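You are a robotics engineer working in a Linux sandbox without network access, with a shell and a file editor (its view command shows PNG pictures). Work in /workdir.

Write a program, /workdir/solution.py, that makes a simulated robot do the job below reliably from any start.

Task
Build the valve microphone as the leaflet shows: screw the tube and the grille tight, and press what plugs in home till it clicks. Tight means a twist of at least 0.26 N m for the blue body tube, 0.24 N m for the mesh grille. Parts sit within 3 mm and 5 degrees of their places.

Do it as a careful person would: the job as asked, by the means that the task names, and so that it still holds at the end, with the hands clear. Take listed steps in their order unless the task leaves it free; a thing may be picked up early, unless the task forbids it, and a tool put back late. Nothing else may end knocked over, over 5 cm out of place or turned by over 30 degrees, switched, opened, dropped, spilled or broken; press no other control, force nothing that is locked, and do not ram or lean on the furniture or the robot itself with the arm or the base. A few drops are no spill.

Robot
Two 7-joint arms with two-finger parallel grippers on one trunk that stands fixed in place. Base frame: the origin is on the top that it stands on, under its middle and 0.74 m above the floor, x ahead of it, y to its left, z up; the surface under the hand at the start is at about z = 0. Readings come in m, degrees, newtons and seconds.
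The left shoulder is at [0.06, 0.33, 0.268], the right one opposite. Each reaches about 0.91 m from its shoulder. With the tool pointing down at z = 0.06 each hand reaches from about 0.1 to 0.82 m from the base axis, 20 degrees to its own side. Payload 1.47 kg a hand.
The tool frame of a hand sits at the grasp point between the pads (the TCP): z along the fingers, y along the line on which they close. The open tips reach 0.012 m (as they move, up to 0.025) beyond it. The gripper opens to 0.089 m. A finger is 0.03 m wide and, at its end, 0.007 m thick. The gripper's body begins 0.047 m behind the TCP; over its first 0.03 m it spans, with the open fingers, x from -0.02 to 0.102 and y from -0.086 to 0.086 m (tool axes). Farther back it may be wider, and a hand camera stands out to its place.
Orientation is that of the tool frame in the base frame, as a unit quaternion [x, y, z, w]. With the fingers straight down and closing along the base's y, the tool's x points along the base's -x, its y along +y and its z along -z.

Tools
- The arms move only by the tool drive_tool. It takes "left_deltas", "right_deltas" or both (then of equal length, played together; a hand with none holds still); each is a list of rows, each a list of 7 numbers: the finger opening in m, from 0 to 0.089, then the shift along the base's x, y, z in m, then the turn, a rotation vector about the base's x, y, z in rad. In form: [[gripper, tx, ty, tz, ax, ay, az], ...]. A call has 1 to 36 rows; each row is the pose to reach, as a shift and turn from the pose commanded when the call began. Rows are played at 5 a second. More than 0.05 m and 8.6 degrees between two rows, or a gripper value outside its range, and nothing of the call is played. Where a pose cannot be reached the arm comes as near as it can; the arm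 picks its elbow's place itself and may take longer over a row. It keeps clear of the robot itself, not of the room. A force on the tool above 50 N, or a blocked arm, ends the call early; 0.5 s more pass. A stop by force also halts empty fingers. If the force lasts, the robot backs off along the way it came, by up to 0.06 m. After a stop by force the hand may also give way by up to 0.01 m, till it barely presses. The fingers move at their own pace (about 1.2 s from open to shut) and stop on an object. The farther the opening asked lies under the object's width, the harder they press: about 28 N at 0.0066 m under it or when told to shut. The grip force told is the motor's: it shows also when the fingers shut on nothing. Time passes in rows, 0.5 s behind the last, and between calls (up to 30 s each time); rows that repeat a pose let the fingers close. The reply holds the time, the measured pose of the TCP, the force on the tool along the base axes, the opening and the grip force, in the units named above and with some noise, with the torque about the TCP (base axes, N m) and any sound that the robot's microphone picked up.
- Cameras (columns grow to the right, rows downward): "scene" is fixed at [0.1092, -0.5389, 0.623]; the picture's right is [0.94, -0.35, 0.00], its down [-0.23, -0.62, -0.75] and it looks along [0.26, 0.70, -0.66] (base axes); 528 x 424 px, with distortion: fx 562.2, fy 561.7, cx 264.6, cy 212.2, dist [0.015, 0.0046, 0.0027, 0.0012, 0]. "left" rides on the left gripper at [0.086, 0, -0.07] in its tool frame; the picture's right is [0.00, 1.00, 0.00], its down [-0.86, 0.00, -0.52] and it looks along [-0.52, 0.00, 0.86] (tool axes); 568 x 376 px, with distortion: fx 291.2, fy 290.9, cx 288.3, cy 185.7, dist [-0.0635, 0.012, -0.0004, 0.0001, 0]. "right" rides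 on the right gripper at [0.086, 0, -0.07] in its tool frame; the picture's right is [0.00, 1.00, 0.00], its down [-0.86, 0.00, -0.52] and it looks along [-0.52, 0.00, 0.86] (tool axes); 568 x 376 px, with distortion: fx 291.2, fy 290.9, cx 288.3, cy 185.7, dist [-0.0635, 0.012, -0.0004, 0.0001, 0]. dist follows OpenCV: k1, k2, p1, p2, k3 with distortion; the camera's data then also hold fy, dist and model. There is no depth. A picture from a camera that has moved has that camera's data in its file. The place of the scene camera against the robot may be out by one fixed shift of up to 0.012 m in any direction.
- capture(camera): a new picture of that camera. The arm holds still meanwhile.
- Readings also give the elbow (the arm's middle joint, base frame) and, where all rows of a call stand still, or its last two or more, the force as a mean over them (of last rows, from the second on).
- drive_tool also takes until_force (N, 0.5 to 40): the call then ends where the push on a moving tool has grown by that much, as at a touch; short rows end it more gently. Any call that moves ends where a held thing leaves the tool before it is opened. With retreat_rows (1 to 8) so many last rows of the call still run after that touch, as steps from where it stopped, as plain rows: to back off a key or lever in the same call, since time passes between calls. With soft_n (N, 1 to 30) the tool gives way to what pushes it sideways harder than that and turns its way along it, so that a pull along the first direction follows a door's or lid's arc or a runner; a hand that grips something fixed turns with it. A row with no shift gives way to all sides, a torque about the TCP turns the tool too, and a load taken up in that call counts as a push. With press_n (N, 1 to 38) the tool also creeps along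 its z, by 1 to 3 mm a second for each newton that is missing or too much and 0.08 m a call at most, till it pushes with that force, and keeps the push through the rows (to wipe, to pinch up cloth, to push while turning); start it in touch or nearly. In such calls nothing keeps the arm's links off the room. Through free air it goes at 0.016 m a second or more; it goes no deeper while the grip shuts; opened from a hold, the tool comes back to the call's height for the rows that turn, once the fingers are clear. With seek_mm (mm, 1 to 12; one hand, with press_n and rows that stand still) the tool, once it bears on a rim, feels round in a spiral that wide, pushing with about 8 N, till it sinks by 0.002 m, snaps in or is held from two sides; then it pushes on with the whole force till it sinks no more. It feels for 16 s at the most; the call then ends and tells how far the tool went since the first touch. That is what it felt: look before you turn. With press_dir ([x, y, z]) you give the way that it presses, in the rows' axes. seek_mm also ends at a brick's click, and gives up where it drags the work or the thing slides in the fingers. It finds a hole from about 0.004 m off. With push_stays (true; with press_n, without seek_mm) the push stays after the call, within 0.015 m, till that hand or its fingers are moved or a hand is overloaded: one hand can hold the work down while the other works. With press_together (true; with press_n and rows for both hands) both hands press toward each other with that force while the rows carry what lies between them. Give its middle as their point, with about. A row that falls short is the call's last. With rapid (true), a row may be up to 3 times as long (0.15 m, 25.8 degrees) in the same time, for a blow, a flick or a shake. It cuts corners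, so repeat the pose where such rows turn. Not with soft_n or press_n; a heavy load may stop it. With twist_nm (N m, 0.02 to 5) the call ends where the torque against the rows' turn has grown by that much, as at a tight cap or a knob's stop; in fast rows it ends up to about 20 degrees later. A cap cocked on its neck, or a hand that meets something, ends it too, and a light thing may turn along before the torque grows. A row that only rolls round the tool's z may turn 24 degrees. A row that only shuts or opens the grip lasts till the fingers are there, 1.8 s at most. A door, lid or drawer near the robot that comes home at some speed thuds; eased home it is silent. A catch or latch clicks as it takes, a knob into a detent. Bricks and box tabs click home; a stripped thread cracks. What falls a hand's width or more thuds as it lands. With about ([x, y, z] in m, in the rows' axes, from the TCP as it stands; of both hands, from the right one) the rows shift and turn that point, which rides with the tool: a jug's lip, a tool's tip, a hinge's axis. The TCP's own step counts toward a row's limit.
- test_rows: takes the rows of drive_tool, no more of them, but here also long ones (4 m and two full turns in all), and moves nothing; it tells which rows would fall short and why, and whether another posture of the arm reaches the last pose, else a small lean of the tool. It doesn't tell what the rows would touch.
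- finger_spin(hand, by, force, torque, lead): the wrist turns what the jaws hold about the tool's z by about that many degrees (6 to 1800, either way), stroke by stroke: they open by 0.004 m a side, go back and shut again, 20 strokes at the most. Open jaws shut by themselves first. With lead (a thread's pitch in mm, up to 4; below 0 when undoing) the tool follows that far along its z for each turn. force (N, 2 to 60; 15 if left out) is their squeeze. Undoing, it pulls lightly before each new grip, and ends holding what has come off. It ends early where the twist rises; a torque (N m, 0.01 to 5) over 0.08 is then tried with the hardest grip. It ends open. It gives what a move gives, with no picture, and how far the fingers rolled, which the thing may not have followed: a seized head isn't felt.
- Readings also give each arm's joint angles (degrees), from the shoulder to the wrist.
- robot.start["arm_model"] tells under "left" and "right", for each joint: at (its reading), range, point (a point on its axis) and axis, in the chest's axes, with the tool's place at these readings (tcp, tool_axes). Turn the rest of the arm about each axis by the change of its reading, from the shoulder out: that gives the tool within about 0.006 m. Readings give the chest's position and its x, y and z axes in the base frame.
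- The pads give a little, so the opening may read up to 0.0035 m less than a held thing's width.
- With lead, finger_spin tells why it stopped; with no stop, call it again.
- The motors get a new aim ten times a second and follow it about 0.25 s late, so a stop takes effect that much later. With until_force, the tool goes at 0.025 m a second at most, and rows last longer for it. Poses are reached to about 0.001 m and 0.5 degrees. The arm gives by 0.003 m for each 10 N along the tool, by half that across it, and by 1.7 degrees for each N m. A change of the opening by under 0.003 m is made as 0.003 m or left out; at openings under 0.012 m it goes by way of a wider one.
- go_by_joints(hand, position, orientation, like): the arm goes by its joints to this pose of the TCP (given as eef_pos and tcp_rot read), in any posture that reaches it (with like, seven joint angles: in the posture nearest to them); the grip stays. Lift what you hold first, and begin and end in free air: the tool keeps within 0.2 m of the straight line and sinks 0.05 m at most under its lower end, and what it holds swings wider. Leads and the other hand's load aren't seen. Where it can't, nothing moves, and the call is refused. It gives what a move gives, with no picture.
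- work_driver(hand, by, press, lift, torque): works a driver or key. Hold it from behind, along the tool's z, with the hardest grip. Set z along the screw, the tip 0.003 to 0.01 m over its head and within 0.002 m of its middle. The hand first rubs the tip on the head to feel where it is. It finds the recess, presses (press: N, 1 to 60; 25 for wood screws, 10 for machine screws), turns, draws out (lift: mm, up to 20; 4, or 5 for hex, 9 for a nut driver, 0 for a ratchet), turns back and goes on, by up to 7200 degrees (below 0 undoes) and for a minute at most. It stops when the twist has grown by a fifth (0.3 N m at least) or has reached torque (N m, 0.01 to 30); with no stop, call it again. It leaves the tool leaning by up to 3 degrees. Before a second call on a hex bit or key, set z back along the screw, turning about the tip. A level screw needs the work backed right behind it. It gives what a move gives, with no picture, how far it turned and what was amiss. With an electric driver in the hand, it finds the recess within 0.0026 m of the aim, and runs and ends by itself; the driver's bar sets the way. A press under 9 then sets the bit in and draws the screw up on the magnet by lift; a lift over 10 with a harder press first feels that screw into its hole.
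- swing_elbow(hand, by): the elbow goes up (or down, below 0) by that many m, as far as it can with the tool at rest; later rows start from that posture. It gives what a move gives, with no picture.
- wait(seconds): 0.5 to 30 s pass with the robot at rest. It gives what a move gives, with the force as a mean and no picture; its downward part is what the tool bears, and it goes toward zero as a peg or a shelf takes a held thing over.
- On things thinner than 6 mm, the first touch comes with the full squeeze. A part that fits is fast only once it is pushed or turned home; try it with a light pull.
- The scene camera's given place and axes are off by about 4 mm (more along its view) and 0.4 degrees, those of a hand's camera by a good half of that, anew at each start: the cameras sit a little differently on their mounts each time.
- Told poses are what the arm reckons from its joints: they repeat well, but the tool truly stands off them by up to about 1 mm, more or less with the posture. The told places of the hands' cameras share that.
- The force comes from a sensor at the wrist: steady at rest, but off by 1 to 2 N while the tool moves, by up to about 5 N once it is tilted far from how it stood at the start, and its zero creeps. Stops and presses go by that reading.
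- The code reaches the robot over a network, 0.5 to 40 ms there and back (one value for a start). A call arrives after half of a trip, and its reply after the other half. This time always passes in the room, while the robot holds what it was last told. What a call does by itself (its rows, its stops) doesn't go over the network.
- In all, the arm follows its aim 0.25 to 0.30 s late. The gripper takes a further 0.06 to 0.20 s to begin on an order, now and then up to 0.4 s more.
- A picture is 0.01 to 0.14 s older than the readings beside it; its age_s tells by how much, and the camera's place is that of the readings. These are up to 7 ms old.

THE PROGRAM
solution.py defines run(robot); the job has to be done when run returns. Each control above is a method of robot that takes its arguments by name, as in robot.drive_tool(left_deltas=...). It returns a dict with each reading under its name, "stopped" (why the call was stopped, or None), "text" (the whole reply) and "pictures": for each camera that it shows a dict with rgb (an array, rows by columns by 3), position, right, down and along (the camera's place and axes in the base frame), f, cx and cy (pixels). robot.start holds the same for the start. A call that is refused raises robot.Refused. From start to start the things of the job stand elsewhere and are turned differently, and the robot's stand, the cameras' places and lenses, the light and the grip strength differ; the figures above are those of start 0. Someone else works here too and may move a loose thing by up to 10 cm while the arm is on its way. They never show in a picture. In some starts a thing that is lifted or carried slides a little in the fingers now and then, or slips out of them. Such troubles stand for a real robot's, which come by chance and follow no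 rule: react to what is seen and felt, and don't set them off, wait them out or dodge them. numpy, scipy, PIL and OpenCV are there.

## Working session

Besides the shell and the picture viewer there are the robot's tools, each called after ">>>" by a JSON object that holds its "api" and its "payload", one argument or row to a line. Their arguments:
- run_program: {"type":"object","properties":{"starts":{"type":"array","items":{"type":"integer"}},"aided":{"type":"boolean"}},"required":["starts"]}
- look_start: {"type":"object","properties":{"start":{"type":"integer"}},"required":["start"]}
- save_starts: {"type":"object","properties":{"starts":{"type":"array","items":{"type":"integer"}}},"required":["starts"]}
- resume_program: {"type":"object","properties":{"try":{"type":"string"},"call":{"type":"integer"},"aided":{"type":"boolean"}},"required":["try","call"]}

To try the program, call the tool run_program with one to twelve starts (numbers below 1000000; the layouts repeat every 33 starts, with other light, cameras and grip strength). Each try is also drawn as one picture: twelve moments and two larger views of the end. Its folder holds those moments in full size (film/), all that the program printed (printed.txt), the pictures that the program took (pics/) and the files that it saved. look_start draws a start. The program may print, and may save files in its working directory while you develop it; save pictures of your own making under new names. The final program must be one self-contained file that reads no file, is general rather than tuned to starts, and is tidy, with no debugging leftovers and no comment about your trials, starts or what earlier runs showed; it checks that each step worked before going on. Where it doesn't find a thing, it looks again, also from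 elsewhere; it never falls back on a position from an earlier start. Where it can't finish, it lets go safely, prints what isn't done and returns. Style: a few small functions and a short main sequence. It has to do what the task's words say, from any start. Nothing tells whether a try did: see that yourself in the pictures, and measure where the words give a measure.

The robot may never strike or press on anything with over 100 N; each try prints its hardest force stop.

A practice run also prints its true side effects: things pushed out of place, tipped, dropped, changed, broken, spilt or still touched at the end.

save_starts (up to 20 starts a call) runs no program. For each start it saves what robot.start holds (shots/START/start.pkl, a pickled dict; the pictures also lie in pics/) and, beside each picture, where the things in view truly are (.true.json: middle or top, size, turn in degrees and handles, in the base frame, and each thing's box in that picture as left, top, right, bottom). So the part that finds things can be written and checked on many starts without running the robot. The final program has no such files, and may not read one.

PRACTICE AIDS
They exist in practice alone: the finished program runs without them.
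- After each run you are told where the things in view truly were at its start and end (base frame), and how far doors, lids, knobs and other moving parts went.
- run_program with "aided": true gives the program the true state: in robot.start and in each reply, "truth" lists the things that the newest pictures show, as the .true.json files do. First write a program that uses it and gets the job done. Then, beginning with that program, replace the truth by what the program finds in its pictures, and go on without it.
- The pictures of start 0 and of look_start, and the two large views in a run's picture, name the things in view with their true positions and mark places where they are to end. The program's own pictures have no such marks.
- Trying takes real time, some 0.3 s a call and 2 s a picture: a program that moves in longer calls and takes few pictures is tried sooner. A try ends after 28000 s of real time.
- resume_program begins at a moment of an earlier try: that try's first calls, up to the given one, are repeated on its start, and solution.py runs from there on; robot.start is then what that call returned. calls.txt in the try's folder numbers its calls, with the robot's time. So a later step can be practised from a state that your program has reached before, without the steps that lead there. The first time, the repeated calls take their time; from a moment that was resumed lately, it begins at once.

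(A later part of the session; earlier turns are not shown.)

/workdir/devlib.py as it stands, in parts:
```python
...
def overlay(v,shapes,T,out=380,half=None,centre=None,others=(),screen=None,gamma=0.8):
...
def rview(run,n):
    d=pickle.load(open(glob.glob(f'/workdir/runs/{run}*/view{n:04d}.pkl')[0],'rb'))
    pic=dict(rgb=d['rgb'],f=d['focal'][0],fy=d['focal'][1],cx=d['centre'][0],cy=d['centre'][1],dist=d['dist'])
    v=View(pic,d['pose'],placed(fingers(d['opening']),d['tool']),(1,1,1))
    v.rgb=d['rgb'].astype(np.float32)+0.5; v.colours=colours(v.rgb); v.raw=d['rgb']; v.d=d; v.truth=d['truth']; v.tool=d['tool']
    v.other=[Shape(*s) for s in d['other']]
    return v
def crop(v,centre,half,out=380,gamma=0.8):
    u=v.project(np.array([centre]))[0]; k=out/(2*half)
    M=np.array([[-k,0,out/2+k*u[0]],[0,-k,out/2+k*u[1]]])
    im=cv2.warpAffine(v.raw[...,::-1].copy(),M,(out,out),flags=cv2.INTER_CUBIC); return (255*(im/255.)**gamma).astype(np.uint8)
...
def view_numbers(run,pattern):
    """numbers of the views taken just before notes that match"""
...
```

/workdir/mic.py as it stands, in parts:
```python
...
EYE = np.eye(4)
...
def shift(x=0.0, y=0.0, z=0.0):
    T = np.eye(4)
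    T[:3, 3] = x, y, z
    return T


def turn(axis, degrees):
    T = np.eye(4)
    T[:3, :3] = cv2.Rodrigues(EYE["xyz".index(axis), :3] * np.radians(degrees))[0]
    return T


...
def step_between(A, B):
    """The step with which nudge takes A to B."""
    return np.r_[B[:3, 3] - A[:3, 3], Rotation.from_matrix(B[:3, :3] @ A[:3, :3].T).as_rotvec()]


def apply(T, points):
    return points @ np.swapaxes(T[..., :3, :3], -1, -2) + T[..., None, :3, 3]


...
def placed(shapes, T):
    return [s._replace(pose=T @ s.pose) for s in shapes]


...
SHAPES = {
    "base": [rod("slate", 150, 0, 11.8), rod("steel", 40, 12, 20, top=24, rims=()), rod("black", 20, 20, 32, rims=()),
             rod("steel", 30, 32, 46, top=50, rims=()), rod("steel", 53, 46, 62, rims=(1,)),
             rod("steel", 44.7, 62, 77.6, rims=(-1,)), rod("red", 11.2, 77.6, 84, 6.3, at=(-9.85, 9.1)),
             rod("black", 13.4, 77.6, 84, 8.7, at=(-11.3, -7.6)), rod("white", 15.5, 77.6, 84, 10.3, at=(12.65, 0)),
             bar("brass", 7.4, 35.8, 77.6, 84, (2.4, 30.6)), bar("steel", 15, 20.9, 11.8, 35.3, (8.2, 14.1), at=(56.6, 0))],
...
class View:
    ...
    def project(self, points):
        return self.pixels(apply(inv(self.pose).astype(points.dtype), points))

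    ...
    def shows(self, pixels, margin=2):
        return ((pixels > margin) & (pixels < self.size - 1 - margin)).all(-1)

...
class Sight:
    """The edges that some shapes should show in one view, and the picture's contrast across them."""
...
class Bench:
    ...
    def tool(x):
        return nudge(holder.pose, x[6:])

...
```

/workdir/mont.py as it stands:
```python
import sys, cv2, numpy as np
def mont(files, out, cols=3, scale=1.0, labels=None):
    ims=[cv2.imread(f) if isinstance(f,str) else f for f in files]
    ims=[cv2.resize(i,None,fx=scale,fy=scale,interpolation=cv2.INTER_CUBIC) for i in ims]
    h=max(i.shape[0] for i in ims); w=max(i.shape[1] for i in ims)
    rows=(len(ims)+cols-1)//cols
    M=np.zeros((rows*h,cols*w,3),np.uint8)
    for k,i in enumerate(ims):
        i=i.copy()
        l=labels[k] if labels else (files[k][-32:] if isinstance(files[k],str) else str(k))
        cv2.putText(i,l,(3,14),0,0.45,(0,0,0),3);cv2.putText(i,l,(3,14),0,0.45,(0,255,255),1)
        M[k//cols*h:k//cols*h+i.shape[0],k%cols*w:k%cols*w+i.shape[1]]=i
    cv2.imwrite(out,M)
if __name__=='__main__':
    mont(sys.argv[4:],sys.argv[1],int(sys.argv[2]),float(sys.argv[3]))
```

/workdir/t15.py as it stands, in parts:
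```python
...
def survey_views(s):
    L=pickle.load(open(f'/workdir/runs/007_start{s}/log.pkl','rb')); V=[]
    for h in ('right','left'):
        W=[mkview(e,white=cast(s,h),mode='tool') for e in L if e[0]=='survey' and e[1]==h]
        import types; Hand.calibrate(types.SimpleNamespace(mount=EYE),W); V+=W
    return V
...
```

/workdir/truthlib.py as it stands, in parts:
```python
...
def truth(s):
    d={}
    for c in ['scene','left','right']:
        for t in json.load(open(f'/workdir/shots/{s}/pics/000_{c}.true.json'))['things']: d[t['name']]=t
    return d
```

View /workdir/runs/017_start5/film.png

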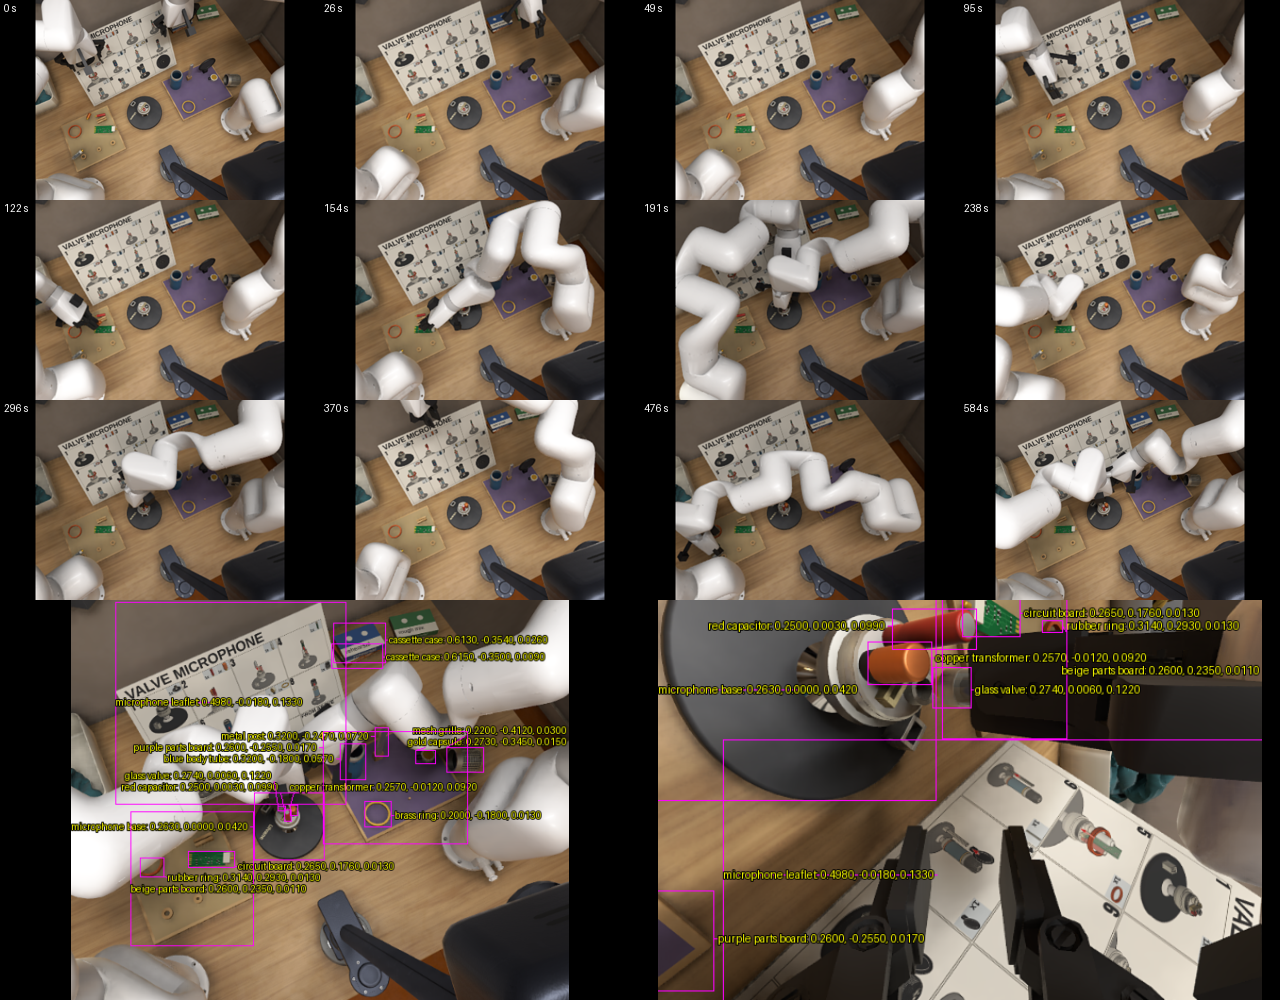

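```bash
cd /workdir && sed -n '455,480p' runs/016_start5/log.txt | cut -c1-250
```

```text
route 0.24 0.10 7
  #336 t=537.7 go_by_joints hand=left -> p=[272.1 113.6 139.5] F=[ 0.3 -0.5  0. ] M=[ 0.08  0.04 -0.03] w=15.6 g=27.4 q=[ 34. -16.  -2. 149.  23.  62.  40.] dq=0 
  #337 t=538.9 go_by_joints hand=left -> p=[274.5   4.5 185.6] F=[-0.2 -0.1  0.1] M=[ 0.02 -0.01 -0.01] w=15.6 g=28.2 q=[ 55. -12.   2. 136.   2.  56.  41.] dq=2 
route 0.96 0.10 55
  #338 t=543.4 go_by_joints hand=right -> p=[ 431.8 -490.3  245.8] F=[-0.2  0.2  0.2] M=[-0.04 -0.03 -0.06] w=28.0 g=0.1 q=[-16. -10. -18. 126.  20.  70.  38.] dq=0 
  #339 t=545.0 go_by_joints hand=right -> p=[ 385.7 -275.2  172.7] F=[-0.2 -0.2  0.6] M=[-0.04 -0.04 -0.08] w=28.0 g=0.0 q=[ -1. -20. -12. 152.  40.  60.  76.] dq=1 
  #340 t=546.5 go_by_joints hand=right -> p=[ 379.2 -145.7  165.9] F=[0.  0.1 0.4] M=[-0.07 -0.04 -0.08] w=28.0 g=0.1 q=[ 16. -19.  -7. 156.  63.  50. 114.] dq=1 
  #341 t=548.2 go_by_joints hand=right -> p=[323.8 -56.1 143.7] F=[-0.1 -0.1  1. ] M=[-0.12 -0.05 -0.09] w=28.0 g=0.1 q=[ 32. -18.  -1. 161.  87.  40. 152.] dq=2 
  #342 t=549.2 wait seconds=0.5 -> p=[324.  -56.2 143.7] F=[-0.11 -0.06  0.94] M=[-0.14 -0.05 -0.09] w=28.0 g=0.0 
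  #343 capture left
  #344 t=550.3 wait seconds=0.5 -> p=[324.  -56.2 143.7] F=[-0.08 -0.06  0.94] M=[-0.09 -0.06 -0.1 ] w=28.0 g=0.1 
  #345 capture right
relate valve [0.51 0.71 0.53 0.68] [ 1.96  0.3  -2.29] [-0.43 -1.73  0.  ] [ 0.12  1.87 -0.28] [ 0.04 -0.08  0.59] [-0.17 -0.49 -0.17] c=[276.3   4.5 157.8] tilt=1.8 TRUE [277.   5. 157.] tilt=2 yaw=142.0
  #346 t=551.6 drive_tool left_deltas=2x[ 0.   -4.06  2.11 -2.68  0.04 -1.83  0.54] -> p=[270.5   7.4 183. ] F=[-0.2 -0.4  0.4] M=[ 0.05 -0.02 -0.01] w=15.6 g=27.9 
  #347 t=553.2 drive_tool left_deltas=5x[  0.     0.07  -0.23 -39.48   0.22  -0.35  -0.04] -> p=[270.4   6.4 145.8] F=[-1.6  2.2  7.1] M=[ 0.03  0.16 -0.05] w=15.6 g=27.6 
  #348 t=554.2 wait seconds=0.5 -> p=[324.  -56.2 143.8] F=[-0.05 -0.09  0.9 ] M=[-0.08 -0.06 -0.09] w=28.0 g=0.1 
  #349 capture left
  #350 t=555.3 wait seconds=0.5 -> p=[324.  -56.2 143.8] F=[-0.05 -0.11  0.91] M=[-0.11 -0.05 -0.08] w=28.0 g=0.1 
  #351 capture right
relate valve [0.52 0.67 0.41 0.65] [-0.62  0.01 -0.17] [ 0.28  2.69 -0.  ] [ 0.02 -0.09  0.62] [0.03 0.02 0.11] [-0.25 -0.42  0.36] c=[272.6   6.  118.6] tilt=2.9 TRUE [273.   6. 118.] tilt=1 yaw=143.0
  #352 t=556.7 drive_tool left_deltas=3x[ 0.    2.05  0.52 -4.76  0.31  2.86  0.2 ] -> p=[272.4   6.7 138.6] F=[ 1.62 -0.53  1.52] M=[-0.01  0.03  0.  ] w=15.6 g=27.5 
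  #353 t=557.7 drive_tool left_deltas=2x[0.   0.03 0.07 1.46 0.01 0.28 0.12] -> p=[272.4   6.8 139.2] F=[ 0.9 -0.8 -0.1] M=[ 0.04 -0.05  0.01] w=15.6 g=28.1 
  #354 t=558.7 drive_tool left_deltas=2x[ 0.    0.03  0.01  1.1  -0.08  0.09  0.05] -> p=[272.7   7.1 140.7] F=[ 1.5 -0.7 -0.2] M=[0.05 0.03 0.01] w=15.6 g=28.1 
  #355 t=559.7 drive_tool left_deltas=2x[ 0.   -0.15 -0.17  0.2  -0.08  0.09  0.05] -> p=[272.5   7.4 140.8] F=[ 2.7 -0.6 -0.1] M=[-0.02 -0.02  0.03] w=15.6 g=28.3 
== CHECKPOINT 355 presented cpu=79
  #356 t=571.4 drive_tool left_deltas=10x[0. 0. 0. 0. 0. 0. 0.] press_n=8 seek_mm=3 press_dir=[ 0  0 -1] -> p=[273.1   8.7 134.4] F=[1.06 0.8  7.79] M=[0.02 0.01 0.  ] w=15.6 g=28.3 the left tool went since the first touch: [0.0005, 0.002, -0.0002] |
```

```bash
cd /workdir && cat > t20.py <<'E'
from devlib import *
v=rview('016_start5',351); w=rview('016_start5',349)
a=rview('017_start5',366)
c=np.array([0.268,0.003,0.105])
ims=[crop(v,c,110,500),crop(w,c,110,500),crop(a,c,110,500)]
cv2.imwrite('v/a.png',np.hstack(ims))
E
python t20.py
```

```text
(no output)
```

View /workdir/v/a.png

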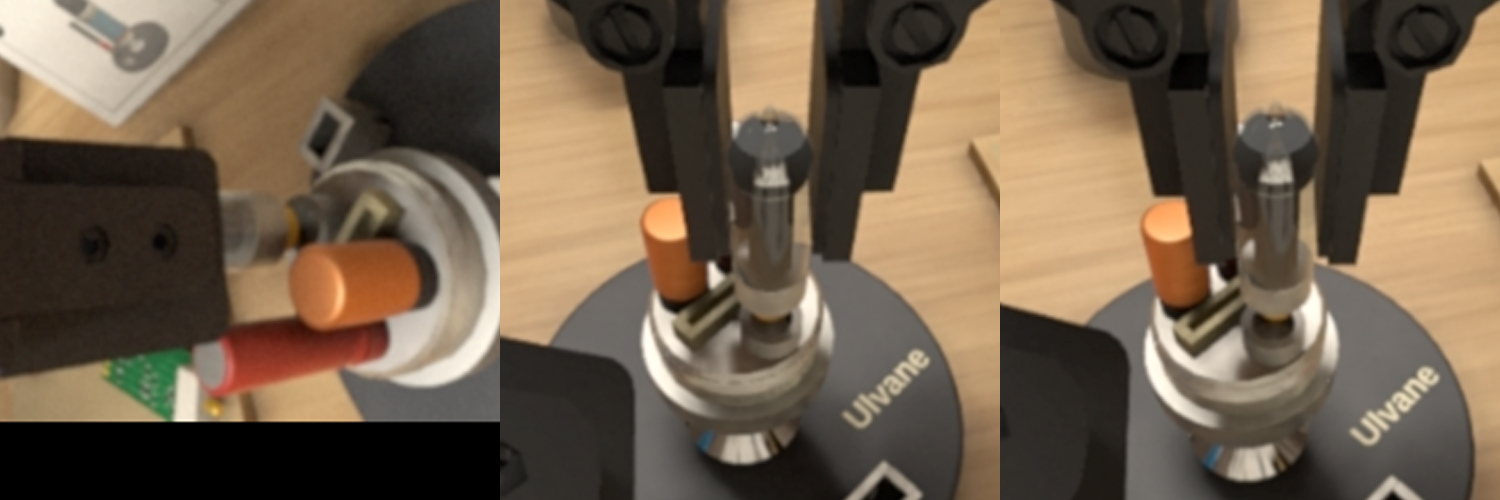

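```bash
cd /workdir && grep -h -B4 -A4 "finger_spin" runs/016_start*/log.txt | grep -v capture | cut -c1-520; grep -A14 "seen rubber" runs/016_start1/log.txt | grep -v "capture\|wait" | cut -c1-220 | tail -12
```

```text
  #597 t=931.5 drive_tool left_deltas=10x[0. 0. 0. 0. 0. 0. 0.] press_n=8 seek_mm=3 -> p=[367.7  64.9 151. ] F=[-0.09 -0.14  6.55] M=[ 0.09 -0.19  0.05] w=52.1 g=27.7 the left tool went since the first touch: [0.0007, 0.0005, -0.0004]
set on tube c=[367.9  63.3 124.3] tilt=0.3 TRUE [364.  63. 119.] tilt=0 yaw=-56.0
  #598 t=932.5 wait seconds=0.5 -> p=[338.2 -13.8 166. ] F=[-0.02 -0.62 -0.08] M=[ 0.08 -0.01 -0.05] w=64.0 g=0.1 
  #600 t=966.8 finger_spin hand=left by=720 force=25 torque=0.3 lead=2 -> p=[375.5  67.1 140.6] F=[-0.7 -0.7  0.2] M=[ 0.11 -0.13 -0.02] w=88.8 g=0.0 stopped: the force on the tool changed by as much as was asked; the commanded pose is now the measured one | fingers rolled: 40.0 | strokes: 1
pressed tube c=[372.3  68.7 114.1] tilt=6.1 TRUE [364.  63. 119.] tilt=0 yaw=-106.0
  #601 t=967.8 wait seconds=0.5 -> p=[318.4  -4.1 163.6] F=[-1.12 -0.22  1.66] M=[ 0.06 -0.08 -0.04] w=64.0 g=1.2 
  #603 t=968.9 wait seconds=0.5 -> p=[318.4  -4.1 163.6] F=[-1.45 -0.1   2.62] M=[ 0.04 -0.08 -0.04] w=64.0 g=1.6 
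--
  #894 t=1391.1 drive_tool left_deltas=10x[0. 0. 0. 0. 0. 0. 0.] press_n=8 seek_mm=3 -> p=[364.5  62.8 219.6] F=[-0.31 -1.45  8.55] M=[ 0.2  -0.14  0.04] w=51.7 g=27.5 the left tool went since the first touch: [0.0019, -0.0041, -0.0014]
set on grille c=[369.5  57.9 202.5] tilt=1.8 TRUE [369.  58. 202.] tilt=10 yaw=125.0
  #895 t=1392.2 wait seconds=0.5 -> p=[294.8  23.3 214.9] F=[ 0.18 -0.43 -0.13] M=[ 0.04 -0.02  0.06] w=63.6 g=0.0 
  #897 t=1441.8 finger_spin hand=left by=720 force=25 torque=0.3 lead=2 -> p=[358.3  67.8 224.8] F=[-0.41 -0.68  0.37] M=[ 0.12 -0.11  0.04] w=65.1 g=0.0 fingers rolled: 720.0 | strokes: 5
pressed grille c=[360.8  65.8 206.6] tilt=32.7 TRUE [364.  64. 190.] tilt=0 yaw=126.0
  #898 t=1442.9 wait seconds=0.5 -> p=[294.8  23.3 214.8] F=[-0.06 -0.35 -0.28] M=[ 0.06 -0.05  0.04] w=63.6 g=0.0 
  #900 t=1443.9 wait seconds=0.5 -> p=[294.8  23.3 214.8] F=[-0.03 -0.36 -0.3 ] M=[ 0.05 -0.03  0.05] w=63.6 g=0.1 
choices rubber ring ('left', np.float64(1.88), 0.3, (55, -40))
  #481 t=765.0 drive_tool left_deltas=1x[67.    2.7  -3.48 -7.64  0.9   0.87  3.82] -> p=[414.  286.2  55.3] F=[-0.3 -0.2  0.1] M=[ 0.04 -0.03  0.02] w=67.2 g=0.1 
  #482 t=768.1 drive_tool left_deltas=12x[ 67.     7.96  -4.09 -18.45   0.05  -0.26  -0.1 ] until_force=5 -> p=[422.2 281.8  36.6] F=[ 0.  -0.4  0.4] M=[0.08 0.02 0.03] w=66.8 g=0.1 
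  #483 t=769.7 drive_tool left_deltas=3x[53.5  0.   0.   0.   0.   0.   0. ] -> p=[422.1 281.7  36.5] F=[-0.24 -0.47  0.39] M=[ 0.07 -0.03  0.04] w=53.1 g=0.5 
  #484 t=771.5 drive_tool left_deltas=6x[53.5  0.   0.  50.   0.   0.   0. ] -> p=[421.4 281.6  86.6] F=[-0.3 -0.3  0.2] M=[ 0.06 -0.03  0.03] w=52.7 g=0.1 
in hand rubber ring 0.05 c=[417.6 281.2  65. ] tilt=17.9 c=[417.4 281.   63.5] tilt=15.1 TRUE [425. 278.  10.] tilt=14 yaw=2.0
== CHECKPOINT 486 held cpu=71
seat rubber ring [0.   0.02 0.04]
route 1.14 0.05 103
  #487 t=774.4 go_by_joints hand=left -> p=[471.9 218.9 297.4] F=[0.  0.2 0.2] M=[ 0.01  0.03 -0.01] w=52.7 g=0.0 q=[ -15.  -20.    7.  136. -124.  -32.  -46.] dq=0 
  #488 t=775.8 go_by_joints hand=left -> p=[603.6 174.1 432.8] F=[-0.7 -0.2 -0.1] M=[ 0.02 -0.03  0.02] w=52.7 g=0.1 q=[  3. -14.   6. 125. -88.   2. -37.] dq=1 
  #489 t=777.3 go_by_joints hand=left -> p=[612.7 146.1 451.2] F=[-0.6 -0.1  0.4] M=[ 0.02  0.   -0.01] w=52.7 g=0.1 q=[ 19.  -9.   6. 113. -53.  37. -28.] dq=3 
```

```bash
cd /workdir && grep -h "seen rubber\|found rubber\|found base\|found grille\|seen grille\|in hand grille\|relate grille\|in hand tube\|relate tube\|seen tube\|sight load" runs/016_start1/log.txt | cut -c1-250; grep -h "^seen" runs/016_start*/log.txt | awk '{for(i=1;i<=NF;i++) if($i ~ /^[0-9]\.[0-9][0-9]$/){printf "%s:%s ", $2, $i; break}}'; python - <<'E'
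import pickle
L=pickle.load(open('/workdir/runs/007_start1/log.pkl','rb'))
print([(e[0],e[1],e[2],e[3]) for e in L])
E
cat t15.py
```

```text
found base 0.67 c=[364.8  62.3  41.8] tilt=0.0 TRUE [364.  62.  42.] tilt=0 yaw=3.0
found grille 0.68 c=[ 333.4 -383.    27.2] tilt=89.2 TRUE [ 332. -382.   27.] tilt=90 yaw=-60.0
found rubber ring 0.79 c=[422.6 279.3  10.4] tilt=15.7 TRUE [421. 279.  11.] tilt=16 yaw=2.0
sight load [0.56 0.74 0.44 0.71 0.35] [-0.75 -0.25  0.26] [ 0.   -1.5  -0.43] [ 0.1  -0.56 -0.72]
sight load [0.47 0.64 0.46 0.7  0.35] [ 0.25 -0.18 -0.22] [0.   0.29 0.49] [0.15 0.26 0.27]
sight load [0.58 0.44 0.53 0.54 0.37] [ 0.51  0.35 -1.04] [-0.    0.59 -0.02] [1.04 1.11 0.63]
found base 0.64 c=[364.7  63.2  42.3] tilt=0.0 TRUE [364.  62.  42.] tilt=0 yaw=3.0
found grille 0.66 c=[ 333.5 -382.7   28. ] tilt=88.7 TRUE [ 332. -382.   27.] tilt=90 yaw=-60.0
found rubber ring 0.71 c=[422.4 281.3  14. ] tilt=17.0 TRUE [421. 279.  11.] tilt=16 yaw=2.0
sight load [0.63 0.68 0.38 0.65 0.32] [-1.61 -0.33  1.98] [-0.45 -1.13  0.11] [ 1.61 -0.85 -1.28]
seen rubber ring 0.58 c=[419.1 281.2  12.3] tilt=14.8 c=[422.4 281.3  14. ] tilt=17.0 TRUE [421. 279.  11.] tilt=16 yaw=2.0
seen rubber ring 0.60 c=[418.  281.3  13.5] tilt=15.3 c=[419.1 281.2  12.3] tilt=14.8 TRUE [421. 279.  11.] tilt=16 yaw=2.0
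seen tube 0.68 c=[ 438.  -120.2   31.4] tilt=100.4 c=[ 438.2 -121.6   31.6] tilt=99.4 TRUE [ 437. -121.   31.] tilt=100 yaw=-74.0
seen tube 0.66 c=[ 437.9 -119.7   31.8] tilt=99.9 c=[ 438.  -120.2   31.4] tilt=100.4 TRUE [ 437. -121.   31.] tilt=100 yaw=-74.0
in hand tube 0.59 c=[ 442.6 -105.    79.9] tilt=100.0 c=[ 442.2 -105.2   79.2] tilt=99.9 TRUE [ 441. -106.   78.] tilt=100 yaw=-74.0
sight load [0.62 0.66 0.33 0.71 0.34] [ 0.11 -0.02  0.24] [-0.   -0.06  0.  ] [ 4.26  5.4  -1.49]
in hand tube 0.65 c=[247.6 153.5 111.3] tilt=52.2 c=[246.8 154.  112.1] tilt=52.3 TRUE [242. 149. 111.] tilt=52 yaw=-28.0
relate tube [0.7  0.38 0.05 0.3 ] [-0.17  0.26  0.05] [-0.25 -0.17  0.  ] [ 0.9  -2.76  0.04] [0.02 0.06 0.89] [ 1.18 -0.78 -0.79] c=[364.3  59.7 229.3] tilt=0.2 TRUE [360.  59. 223.] tilt=0 yaw=-54.0
relate tube [0.66 0.23 0.18 0.21] [ 0.08  0.02 -0.08] [-0.06  0.02 -0.  ] [0.4  1.31 1.34] [ 0.02 -0.02  0.17] [0.01 0.52 0.11] c=[366.7  61.5 130.8] tilt=0.4 TRUE [362.  61. 125.] tilt=1 yaw=-54.0
found base 0.62 c=[365.3  63.7  42.1] tilt=0.0 TRUE [364.  63.  42.] tilt=0 yaw=3.0
found grille 0.68 c=[ 333.2 -382.7   27.4] tilt=89.2 TRUE [ 332. -382.   27.] tilt=90 yaw=-60.0
sight load [0.69 0.15 0.21 0.15 0.26] [-0.53 -0.23  1.2 ] [-0.06  0.41  0.  ] [ 0.27 -0.03  0.05]
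seen grille 0.49 c=[ 332.8 -382.7   26.9] tilt=89.8 c=[ 333.2 -382.7   27.4] tilt=89.2 TRUE [ 332. -382.   27.] tilt=90 yaw=-60.0
seen grille 0.51 c=[ 332.9 -382.7   27.2] tilt=89.9 c=[ 332.8 -382.7   26.9] tilt=89.8 TRUE [ 332. -382.   27.] tilt=90 yaw=-60.0
in hand grille 0.70 c=[ 322.  -389.1   74.8] tilt=90.2 c=[ 321.4 -388.7   74.7] tilt=89.9 TRUE [ 321. -388.   75.] tilt=90 yaw=-156.0
sight load [0.53 0.24 0.21 0.3  0.17] [ 0.15  0.05 -0.46] [ 0.   -0.62 -0.2 ] [ 0.66 -0.01  1.15]
in hand grille 0.33 c=[249.6 152.7  80.8] tilt=60.3 c=[249.5 152.4  81.1] tilt=51.3 TRUE [248. 152.  79.] tilt=52 yaw=-110.0
relate grille [0.45 0.19 0.33 0.44] [-0.27  0.12  1.31] [-0.34 -4.55 -0.08] [-0.22  0.57  0.03] [-0.   -0.02 -0.71] [0.34 0.22 0.37] c=[364.7  63.5 249. ] tilt=4.6 TRUE [365.  64. 248.] tilt=11 yaw=122.0
relate grille [0.5  0.24 0.35 0.45] [0.59 0.15 0.13] [-0.14 -0.99 -0.04] [-1.01 -1.09 -1.37] [ 0.09 -0.14 -0.09] [ 0.1  -0.25 -0.09] c=[365.   62.9 204.9] tilt=0.7 TRUE [365.  64. 204.] tilt=16 yaw=121.0
found base 0.62 c=[365.3  64.7  42.1] tilt=0.0 TRUE [364.  64.  42.] tilt=0 yaw=4.0
transformer:0.75 transformer:0.66 capacitor:0.81 capacitor:0.76 valve:0.54 valve:0.60 circuit:0.83 circuit:0.79 circuit:0.79 circuit:0.57 transformer:0.70 transformer:0.67 capacitor:0.79 capacitor:0.82 valve:0.49 valve:0.51 circuit:0.78 circuit:0.80 circuit:0.76 circuit:0.70 rubber:0.58 rubber:0.60 tube:0.68 tube:0.66 brass:0.81 brass:0.80 capsule:0.65 capsule:0.58 capsule:0.85 capsule:0.84 grille:0.49 grille:0.51 post:0.44 post:0.50 post:0.61 pop:1.16 pop:1.22 transformer:0.74 transformer:0.72 capacitor:0.79 capacitor:0.77 valve:0.42 valve:0.47 valve:0.48 circuit:0.78 circuit:0.74 circuit:0.37 circuit:0.74 circuit:0.70 transformer:0.75 transformer:0.67 capacitor:0.82 capacitor:0.83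 valve:0.59 valve:0.66 circuit:0.77 circuit:0.70 circuit:0.74 circuit:0.76 circuit:0.74 circuit:0.73 [('survey', 'right', 0, 90), ('survey', 'right', 0, 90), ('survey', 'right', 0, 90), ('base', 'right', 30, 59), ('base', 'right', 120, 59), ('survey', 'left', 0, 90), ('survey', 'left', 0, 90), ('survey', 'left', 0, 90), ('base', 'left', -30, 59), ('base', 'left', -120, 59)]
from devlib import *
from multiprocessing import Pool
import sys
names=list(SHAPES)
def survey_views(s):
    L=pickle.load(open(f'/workdir/runs/007_start{s}/log.pkl','rb')); V=[]
    for h in ('right','left'):
        W=[mkview(e,white=cast(s,h),mode='tool') for e in L if e[0]=='survey' and e[1]==h]
        import types; Hand.calibrate(types.SimpleNamespace(mount=EYE),W); V+=W
    return V
def one(s):
    V=survey_views(s); out={}
    tr={}; known={}
    for v in V[::-1]: tr.update(v.truth)
    for n in names:
        t0=time.time(); res=search(n,V,known); known[n]=res[0][0]; t=tr[TN[n]]; c=extent(SHAPES[n])
        err=[norm(apply(T,c[None])[0]-t['centre'])*1000 for T,m in res]
        T,m=res[0]; e=err[0]
        dt=np.degrees(np.arccos(min(1,T[2,2])))-t['tilt']
        if n in FLAT: dt=(np.degrees(np.arctan2(T[1,0],T[0,0]))-t['yaw']+(90 if n=='base' else -90)+180)%360-180
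        other=max([r[1] for r,x in zip(res,err) if x>25]+[0])
        v=min(V,key=lambda v:norm(v.pose[:2,3]-T[:2,3]+[0.02,0]))
        out[n]=(f"{m:.2f}/{other:.2f} {e:2.0f} {dt:3.0f}",time.time()-t0,overlay(v,SHAPES[n],T,out=110),T)
    return out
if __name__=='__main__':
    with Pool(2) as p: R=p.map(one,range(11))
    for n in names: print(f'{n[:8]:8}',' |'.join(r[n][0] for r in R),'%.1fs'%np.mean([r[n][1] for r in R]))
    mont([r[n][2] for r in R for n in names],'v/a.png',len(names),1,['']*200)
    pickle.dump([{n:r[n][3] for n in names} for r in R],open('found7.pkl','wb'))
```

```bash
cd /workdir && cat > t21.py <<'E'
from devlib import *
ims=[]
for pat in ('in hand grille','relate grille'):
    for nums,l in view_numbers('016_start1',pat):
        print(nums,l[:60])
        for n in (nums[-2:] if 'relate' in pat else nums[-1:]):
            v=rview('016_start1',n)
            t=v.truth['mesh grille']
            if v.d['load']: T=v.tool@v.d['held']; last=T
            ims.append(overlay(v,SHAPES['grille'],last,out=400,half=120,centre=np.array(t['centre'])))
cv2.imwrite('v/a.png',np.vstack([np.hstack(ims[:3]),np.hstack(ims[3:6])]))
E
python t21.py
```

```text
[829, 832, 838] in hand grille 0.70 c=[ 322.  -389.1   74.8] tilt=90.2 c=[ 3
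[852, 855, 862] in hand grille 0.33 c=[249.6 152.7  80.8] tilt=60.3 c=[249.5
[862, 881, 883] relate grille [0.45 0.19 0.33 0.44] [-0.27  0.12  1.31] [-0.
[883, 887, 889] relate grille [0.5  0.24 0.35 0.45] [0.59 0.15 0.13] [-0.14 
```

View /workdir/v/a.png

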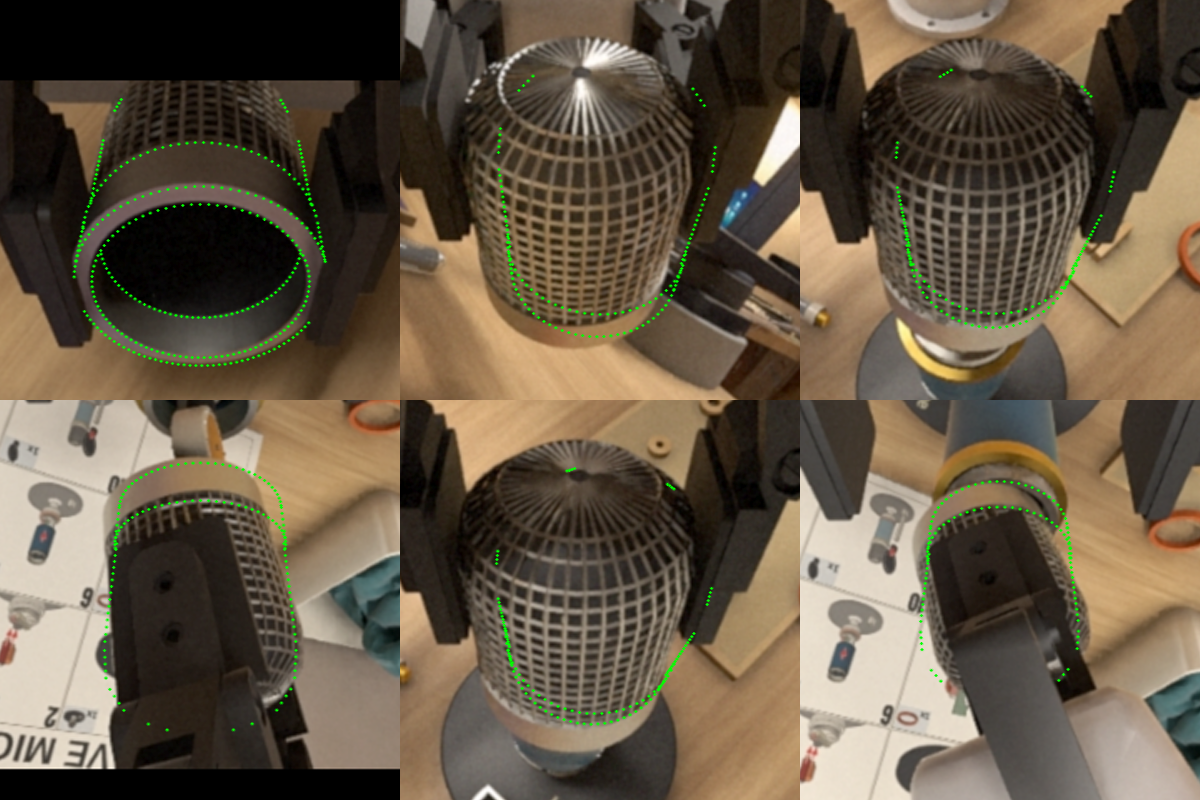

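```bash
cd /workdir && python - <<'E'
from devlib import *
last={}
for f in sorted(glob.glob('runs/016_start1/view*.pkl')):
    d=pickle.load(open(f,'rb')); s=step_between(EYE,d['mount'])*[1e3,1e3,1e3,57.3,57.3,57.3]
    if d['side'] not in last or norm(s-last[d['side']])>0.01: print(f[-8:-4],d['side'],s,d['opening']); last[d['side']]=s
d=pickle.load(open('runs/016_start1/view0862.pkl','rb')); print(d['side'],d['held'],d['opening'])
E
sed -n '/#85[0-9] /p;/#86[0-2] /p' runs/016_start1/log.txt | cut -c1-200 | grep -v capture
```

```text
0013 right [0. 0. 0. 0. 0. 0.] 0.0888
0035 left [0. 0. 0. 0. 0. 0.] 0.0888
0059 right [-1.07  1.51  2.19 -0.   -0.    0.09] 0.0256
0081 left [ 3.21 -1.87 -0.09 -0.   -0.    0.  ] 0.0256
0381 left [ 4.72 -2.78 -6.77 -0.   -0.    0.1 ] 0.0416
0402 right [-1.08  1.43  0.1  -0.   -0.    0.13] 0.0344
0739 right [-1.04  1.53  1.69 -0.   -0.    0.17] 0.0189
0764 left [ 10.22  -3.45 -11.61  -0.     0.    -0.25] 0.0443
0970 right [-1.04  1.5   0.98 -0.   -0.    0.15] 0.0256
0990 left [ 5.7  -4.1  -7.44 -0.   -0.    0.09] 0.0725
left [[ 1.   -0.    0.    0.  ]
 [-0.   -1.   -0.    0.  ]
 [ 0.    0.   -1.    0.05]
 [ 0.    0.    0.    1.  ]] 0.0521
  #850 t=1318.2 go_by_joints hand=left -> p=[312.2 195.9 139.6] F=[-0.6 -0.7  0.1] M=[ 0.1  -0.07 -0.01] w=65.1 g=0.0 q=[ -0.   6.   4. 134.  28.  87.  63.] dq=7 
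  #851 t=1319.2 wait seconds=0.5 -> p=[232.8 135.5  70.6] F=[-0.15 -0.36 -0.11] M=[-0.02 -0.01 -0.02] w=51.7 g=26.7 
  #853 t=1321.2 drive_tool left_deltas=3x[ 65.   -35.82 -25.8  -33.67  -0.1   -0.11  -0.19] -> p=[277.4 169.5 105.9] F=[-0.8 -0.9  0.2] M=[ 0.12 -0.09 -0.02] w=65.1 g=0.1 
  #854 t=1322.2 wait seconds=0.5 -> p=[232.8 135.6  70.6] F=[-0.15 -0.34 -0.11] M=[-0.02 -0.02 -0.03] w=51.7 g=27.2 
  #856 t=1323.2 drive_tool left_deltas=1x[65.   -6.98 -3.32 -4.5   0.51 -0.36 -0.29] -> p=[271.  166.8 100.9] F=[-0.6 -0.8  0.4] M=[ 0.11 -0.1  -0.03] w=65.1 g=0.1 
  #857 t=1325.6 drive_tool left_deltas=9x[ 65.   -10.38  -7.1   -8.83  -0.01  -0.13   0.18] until_force=5 -> p=[260.5 158.9  92.4] F=[-0.6 -0.6  0.2] M=[ 0.1  -0.08 -0.01] w=65.1 g=0.0 
  #858 t=1327.3 drive_tool left_deltas=3x[0. 0. 0. 0. 0. 0. 0.] -> p=[260.8 159.   92.3] F=[ 0.08 -1.2   0.03] M=[ 0.1  -0.1  -0.03] w=52.1 g=27.5 
  #859 t=1328.9 drive_tool right_deltas=3x[63.7  0.   0.   0.   0.   0.   0. ] -> p=[232.5 135.7  70.6] F=[-0.5  -0.43  0.38] M=[-0.01 -0.04 -0.04] w=63.6 g=0.1 
  #860 t=1330.7 drive_tool right_deltas=6x[ 63.7   -3.01 -47.31  36.78   0.     0.     0.  ] -> p=[228.8  87.7 106.5] F=[ 0.1 -0.4  0. ] M=[0.03 0.   0.  ] w=63.6 g=0.1 
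  #861 t=1331.7 wait seconds=0.5 -> p=[228.9  87.8 106.4] F=[-0.05 -0.28  0.14] M=[ 0.03 -0.01 -0.01] w=63.6 g=0.0 
```

```bash
cd /workdir && export OMP_NUM_THREADS=1 OPENBLAS_NUM_THREADS=1 && cat > t22.py <<'E'
from t15 import *
F=pickle.load(open('found7.pkl','rb'))
def sweep(T,V,built):
    marks=[s for s in built if not s.round or norm(s.pose[:2,3])>0.005]
    plain=[s for s in built if s.round and norm(s.pose[:2,3])<=0.005]
    V=[v for v in V if v.shows(v.project(apply(T,np.array([[0,0,0.05]]))),30)[0]]
    out=[]
    for yaw in range(0,360,5):
        P=T@turn('z',yaw)
        c=np.concatenate([Sight(v,marks,inv(v.pose)@P,v.fingers+placed(plain,T),2).contrast.max(1) for v in V])
        out.append((c**2/(c**2+0.2**2)).mean())
    return np.array(out),len(V)
def one(s):
    V=survey_views(s); T=F[s]['base']
    t=[v.truth['microphone base'] for v in V if 'microphone base' in v.truth][0]
    T=shift(*T[:3,3])@turn('z',t['yaw']-90)
    t0=time.time(); m,n=sweep(T,V,SHAPES['base'])
    return s,n,m.argmax()*5,m[[0,1,-1]].max().round(2),m[5:-4].max().round(2),(m[5:-4].argmax()+5)*5,np.median(m).round(2),round(time.time()-t0,1)
if __name__=='__main__':
    with Pool(2) as p:
        for r in p.map(one,range(11)): print(*r)
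E
python t22.py
```

```text
0 2 0 0.73 0.44 335 0.36 0.8
1 3 0 0.75 0.47 25 0.38 1.2
2 3 0 0.75 0.42 25 0.38 1.3
3 3 0 0.75 0.47 335 0.38 1.2
4 2 0 0.81 0.49 335 0.41 0.8
5 2 0 0.71 0.39 25 0.34 0.8
6 3 0 0.76 0.44 335 0.36 1.2
7 3 0 0.68 0.39 335 0.31 1.2
8 3 0 0.7 0.43 335 0.33 1.2
9 3 0 0.78 0.48 25 0.4 1.2
10 3 0 0.78 0.49 25 0.41 1.1
```

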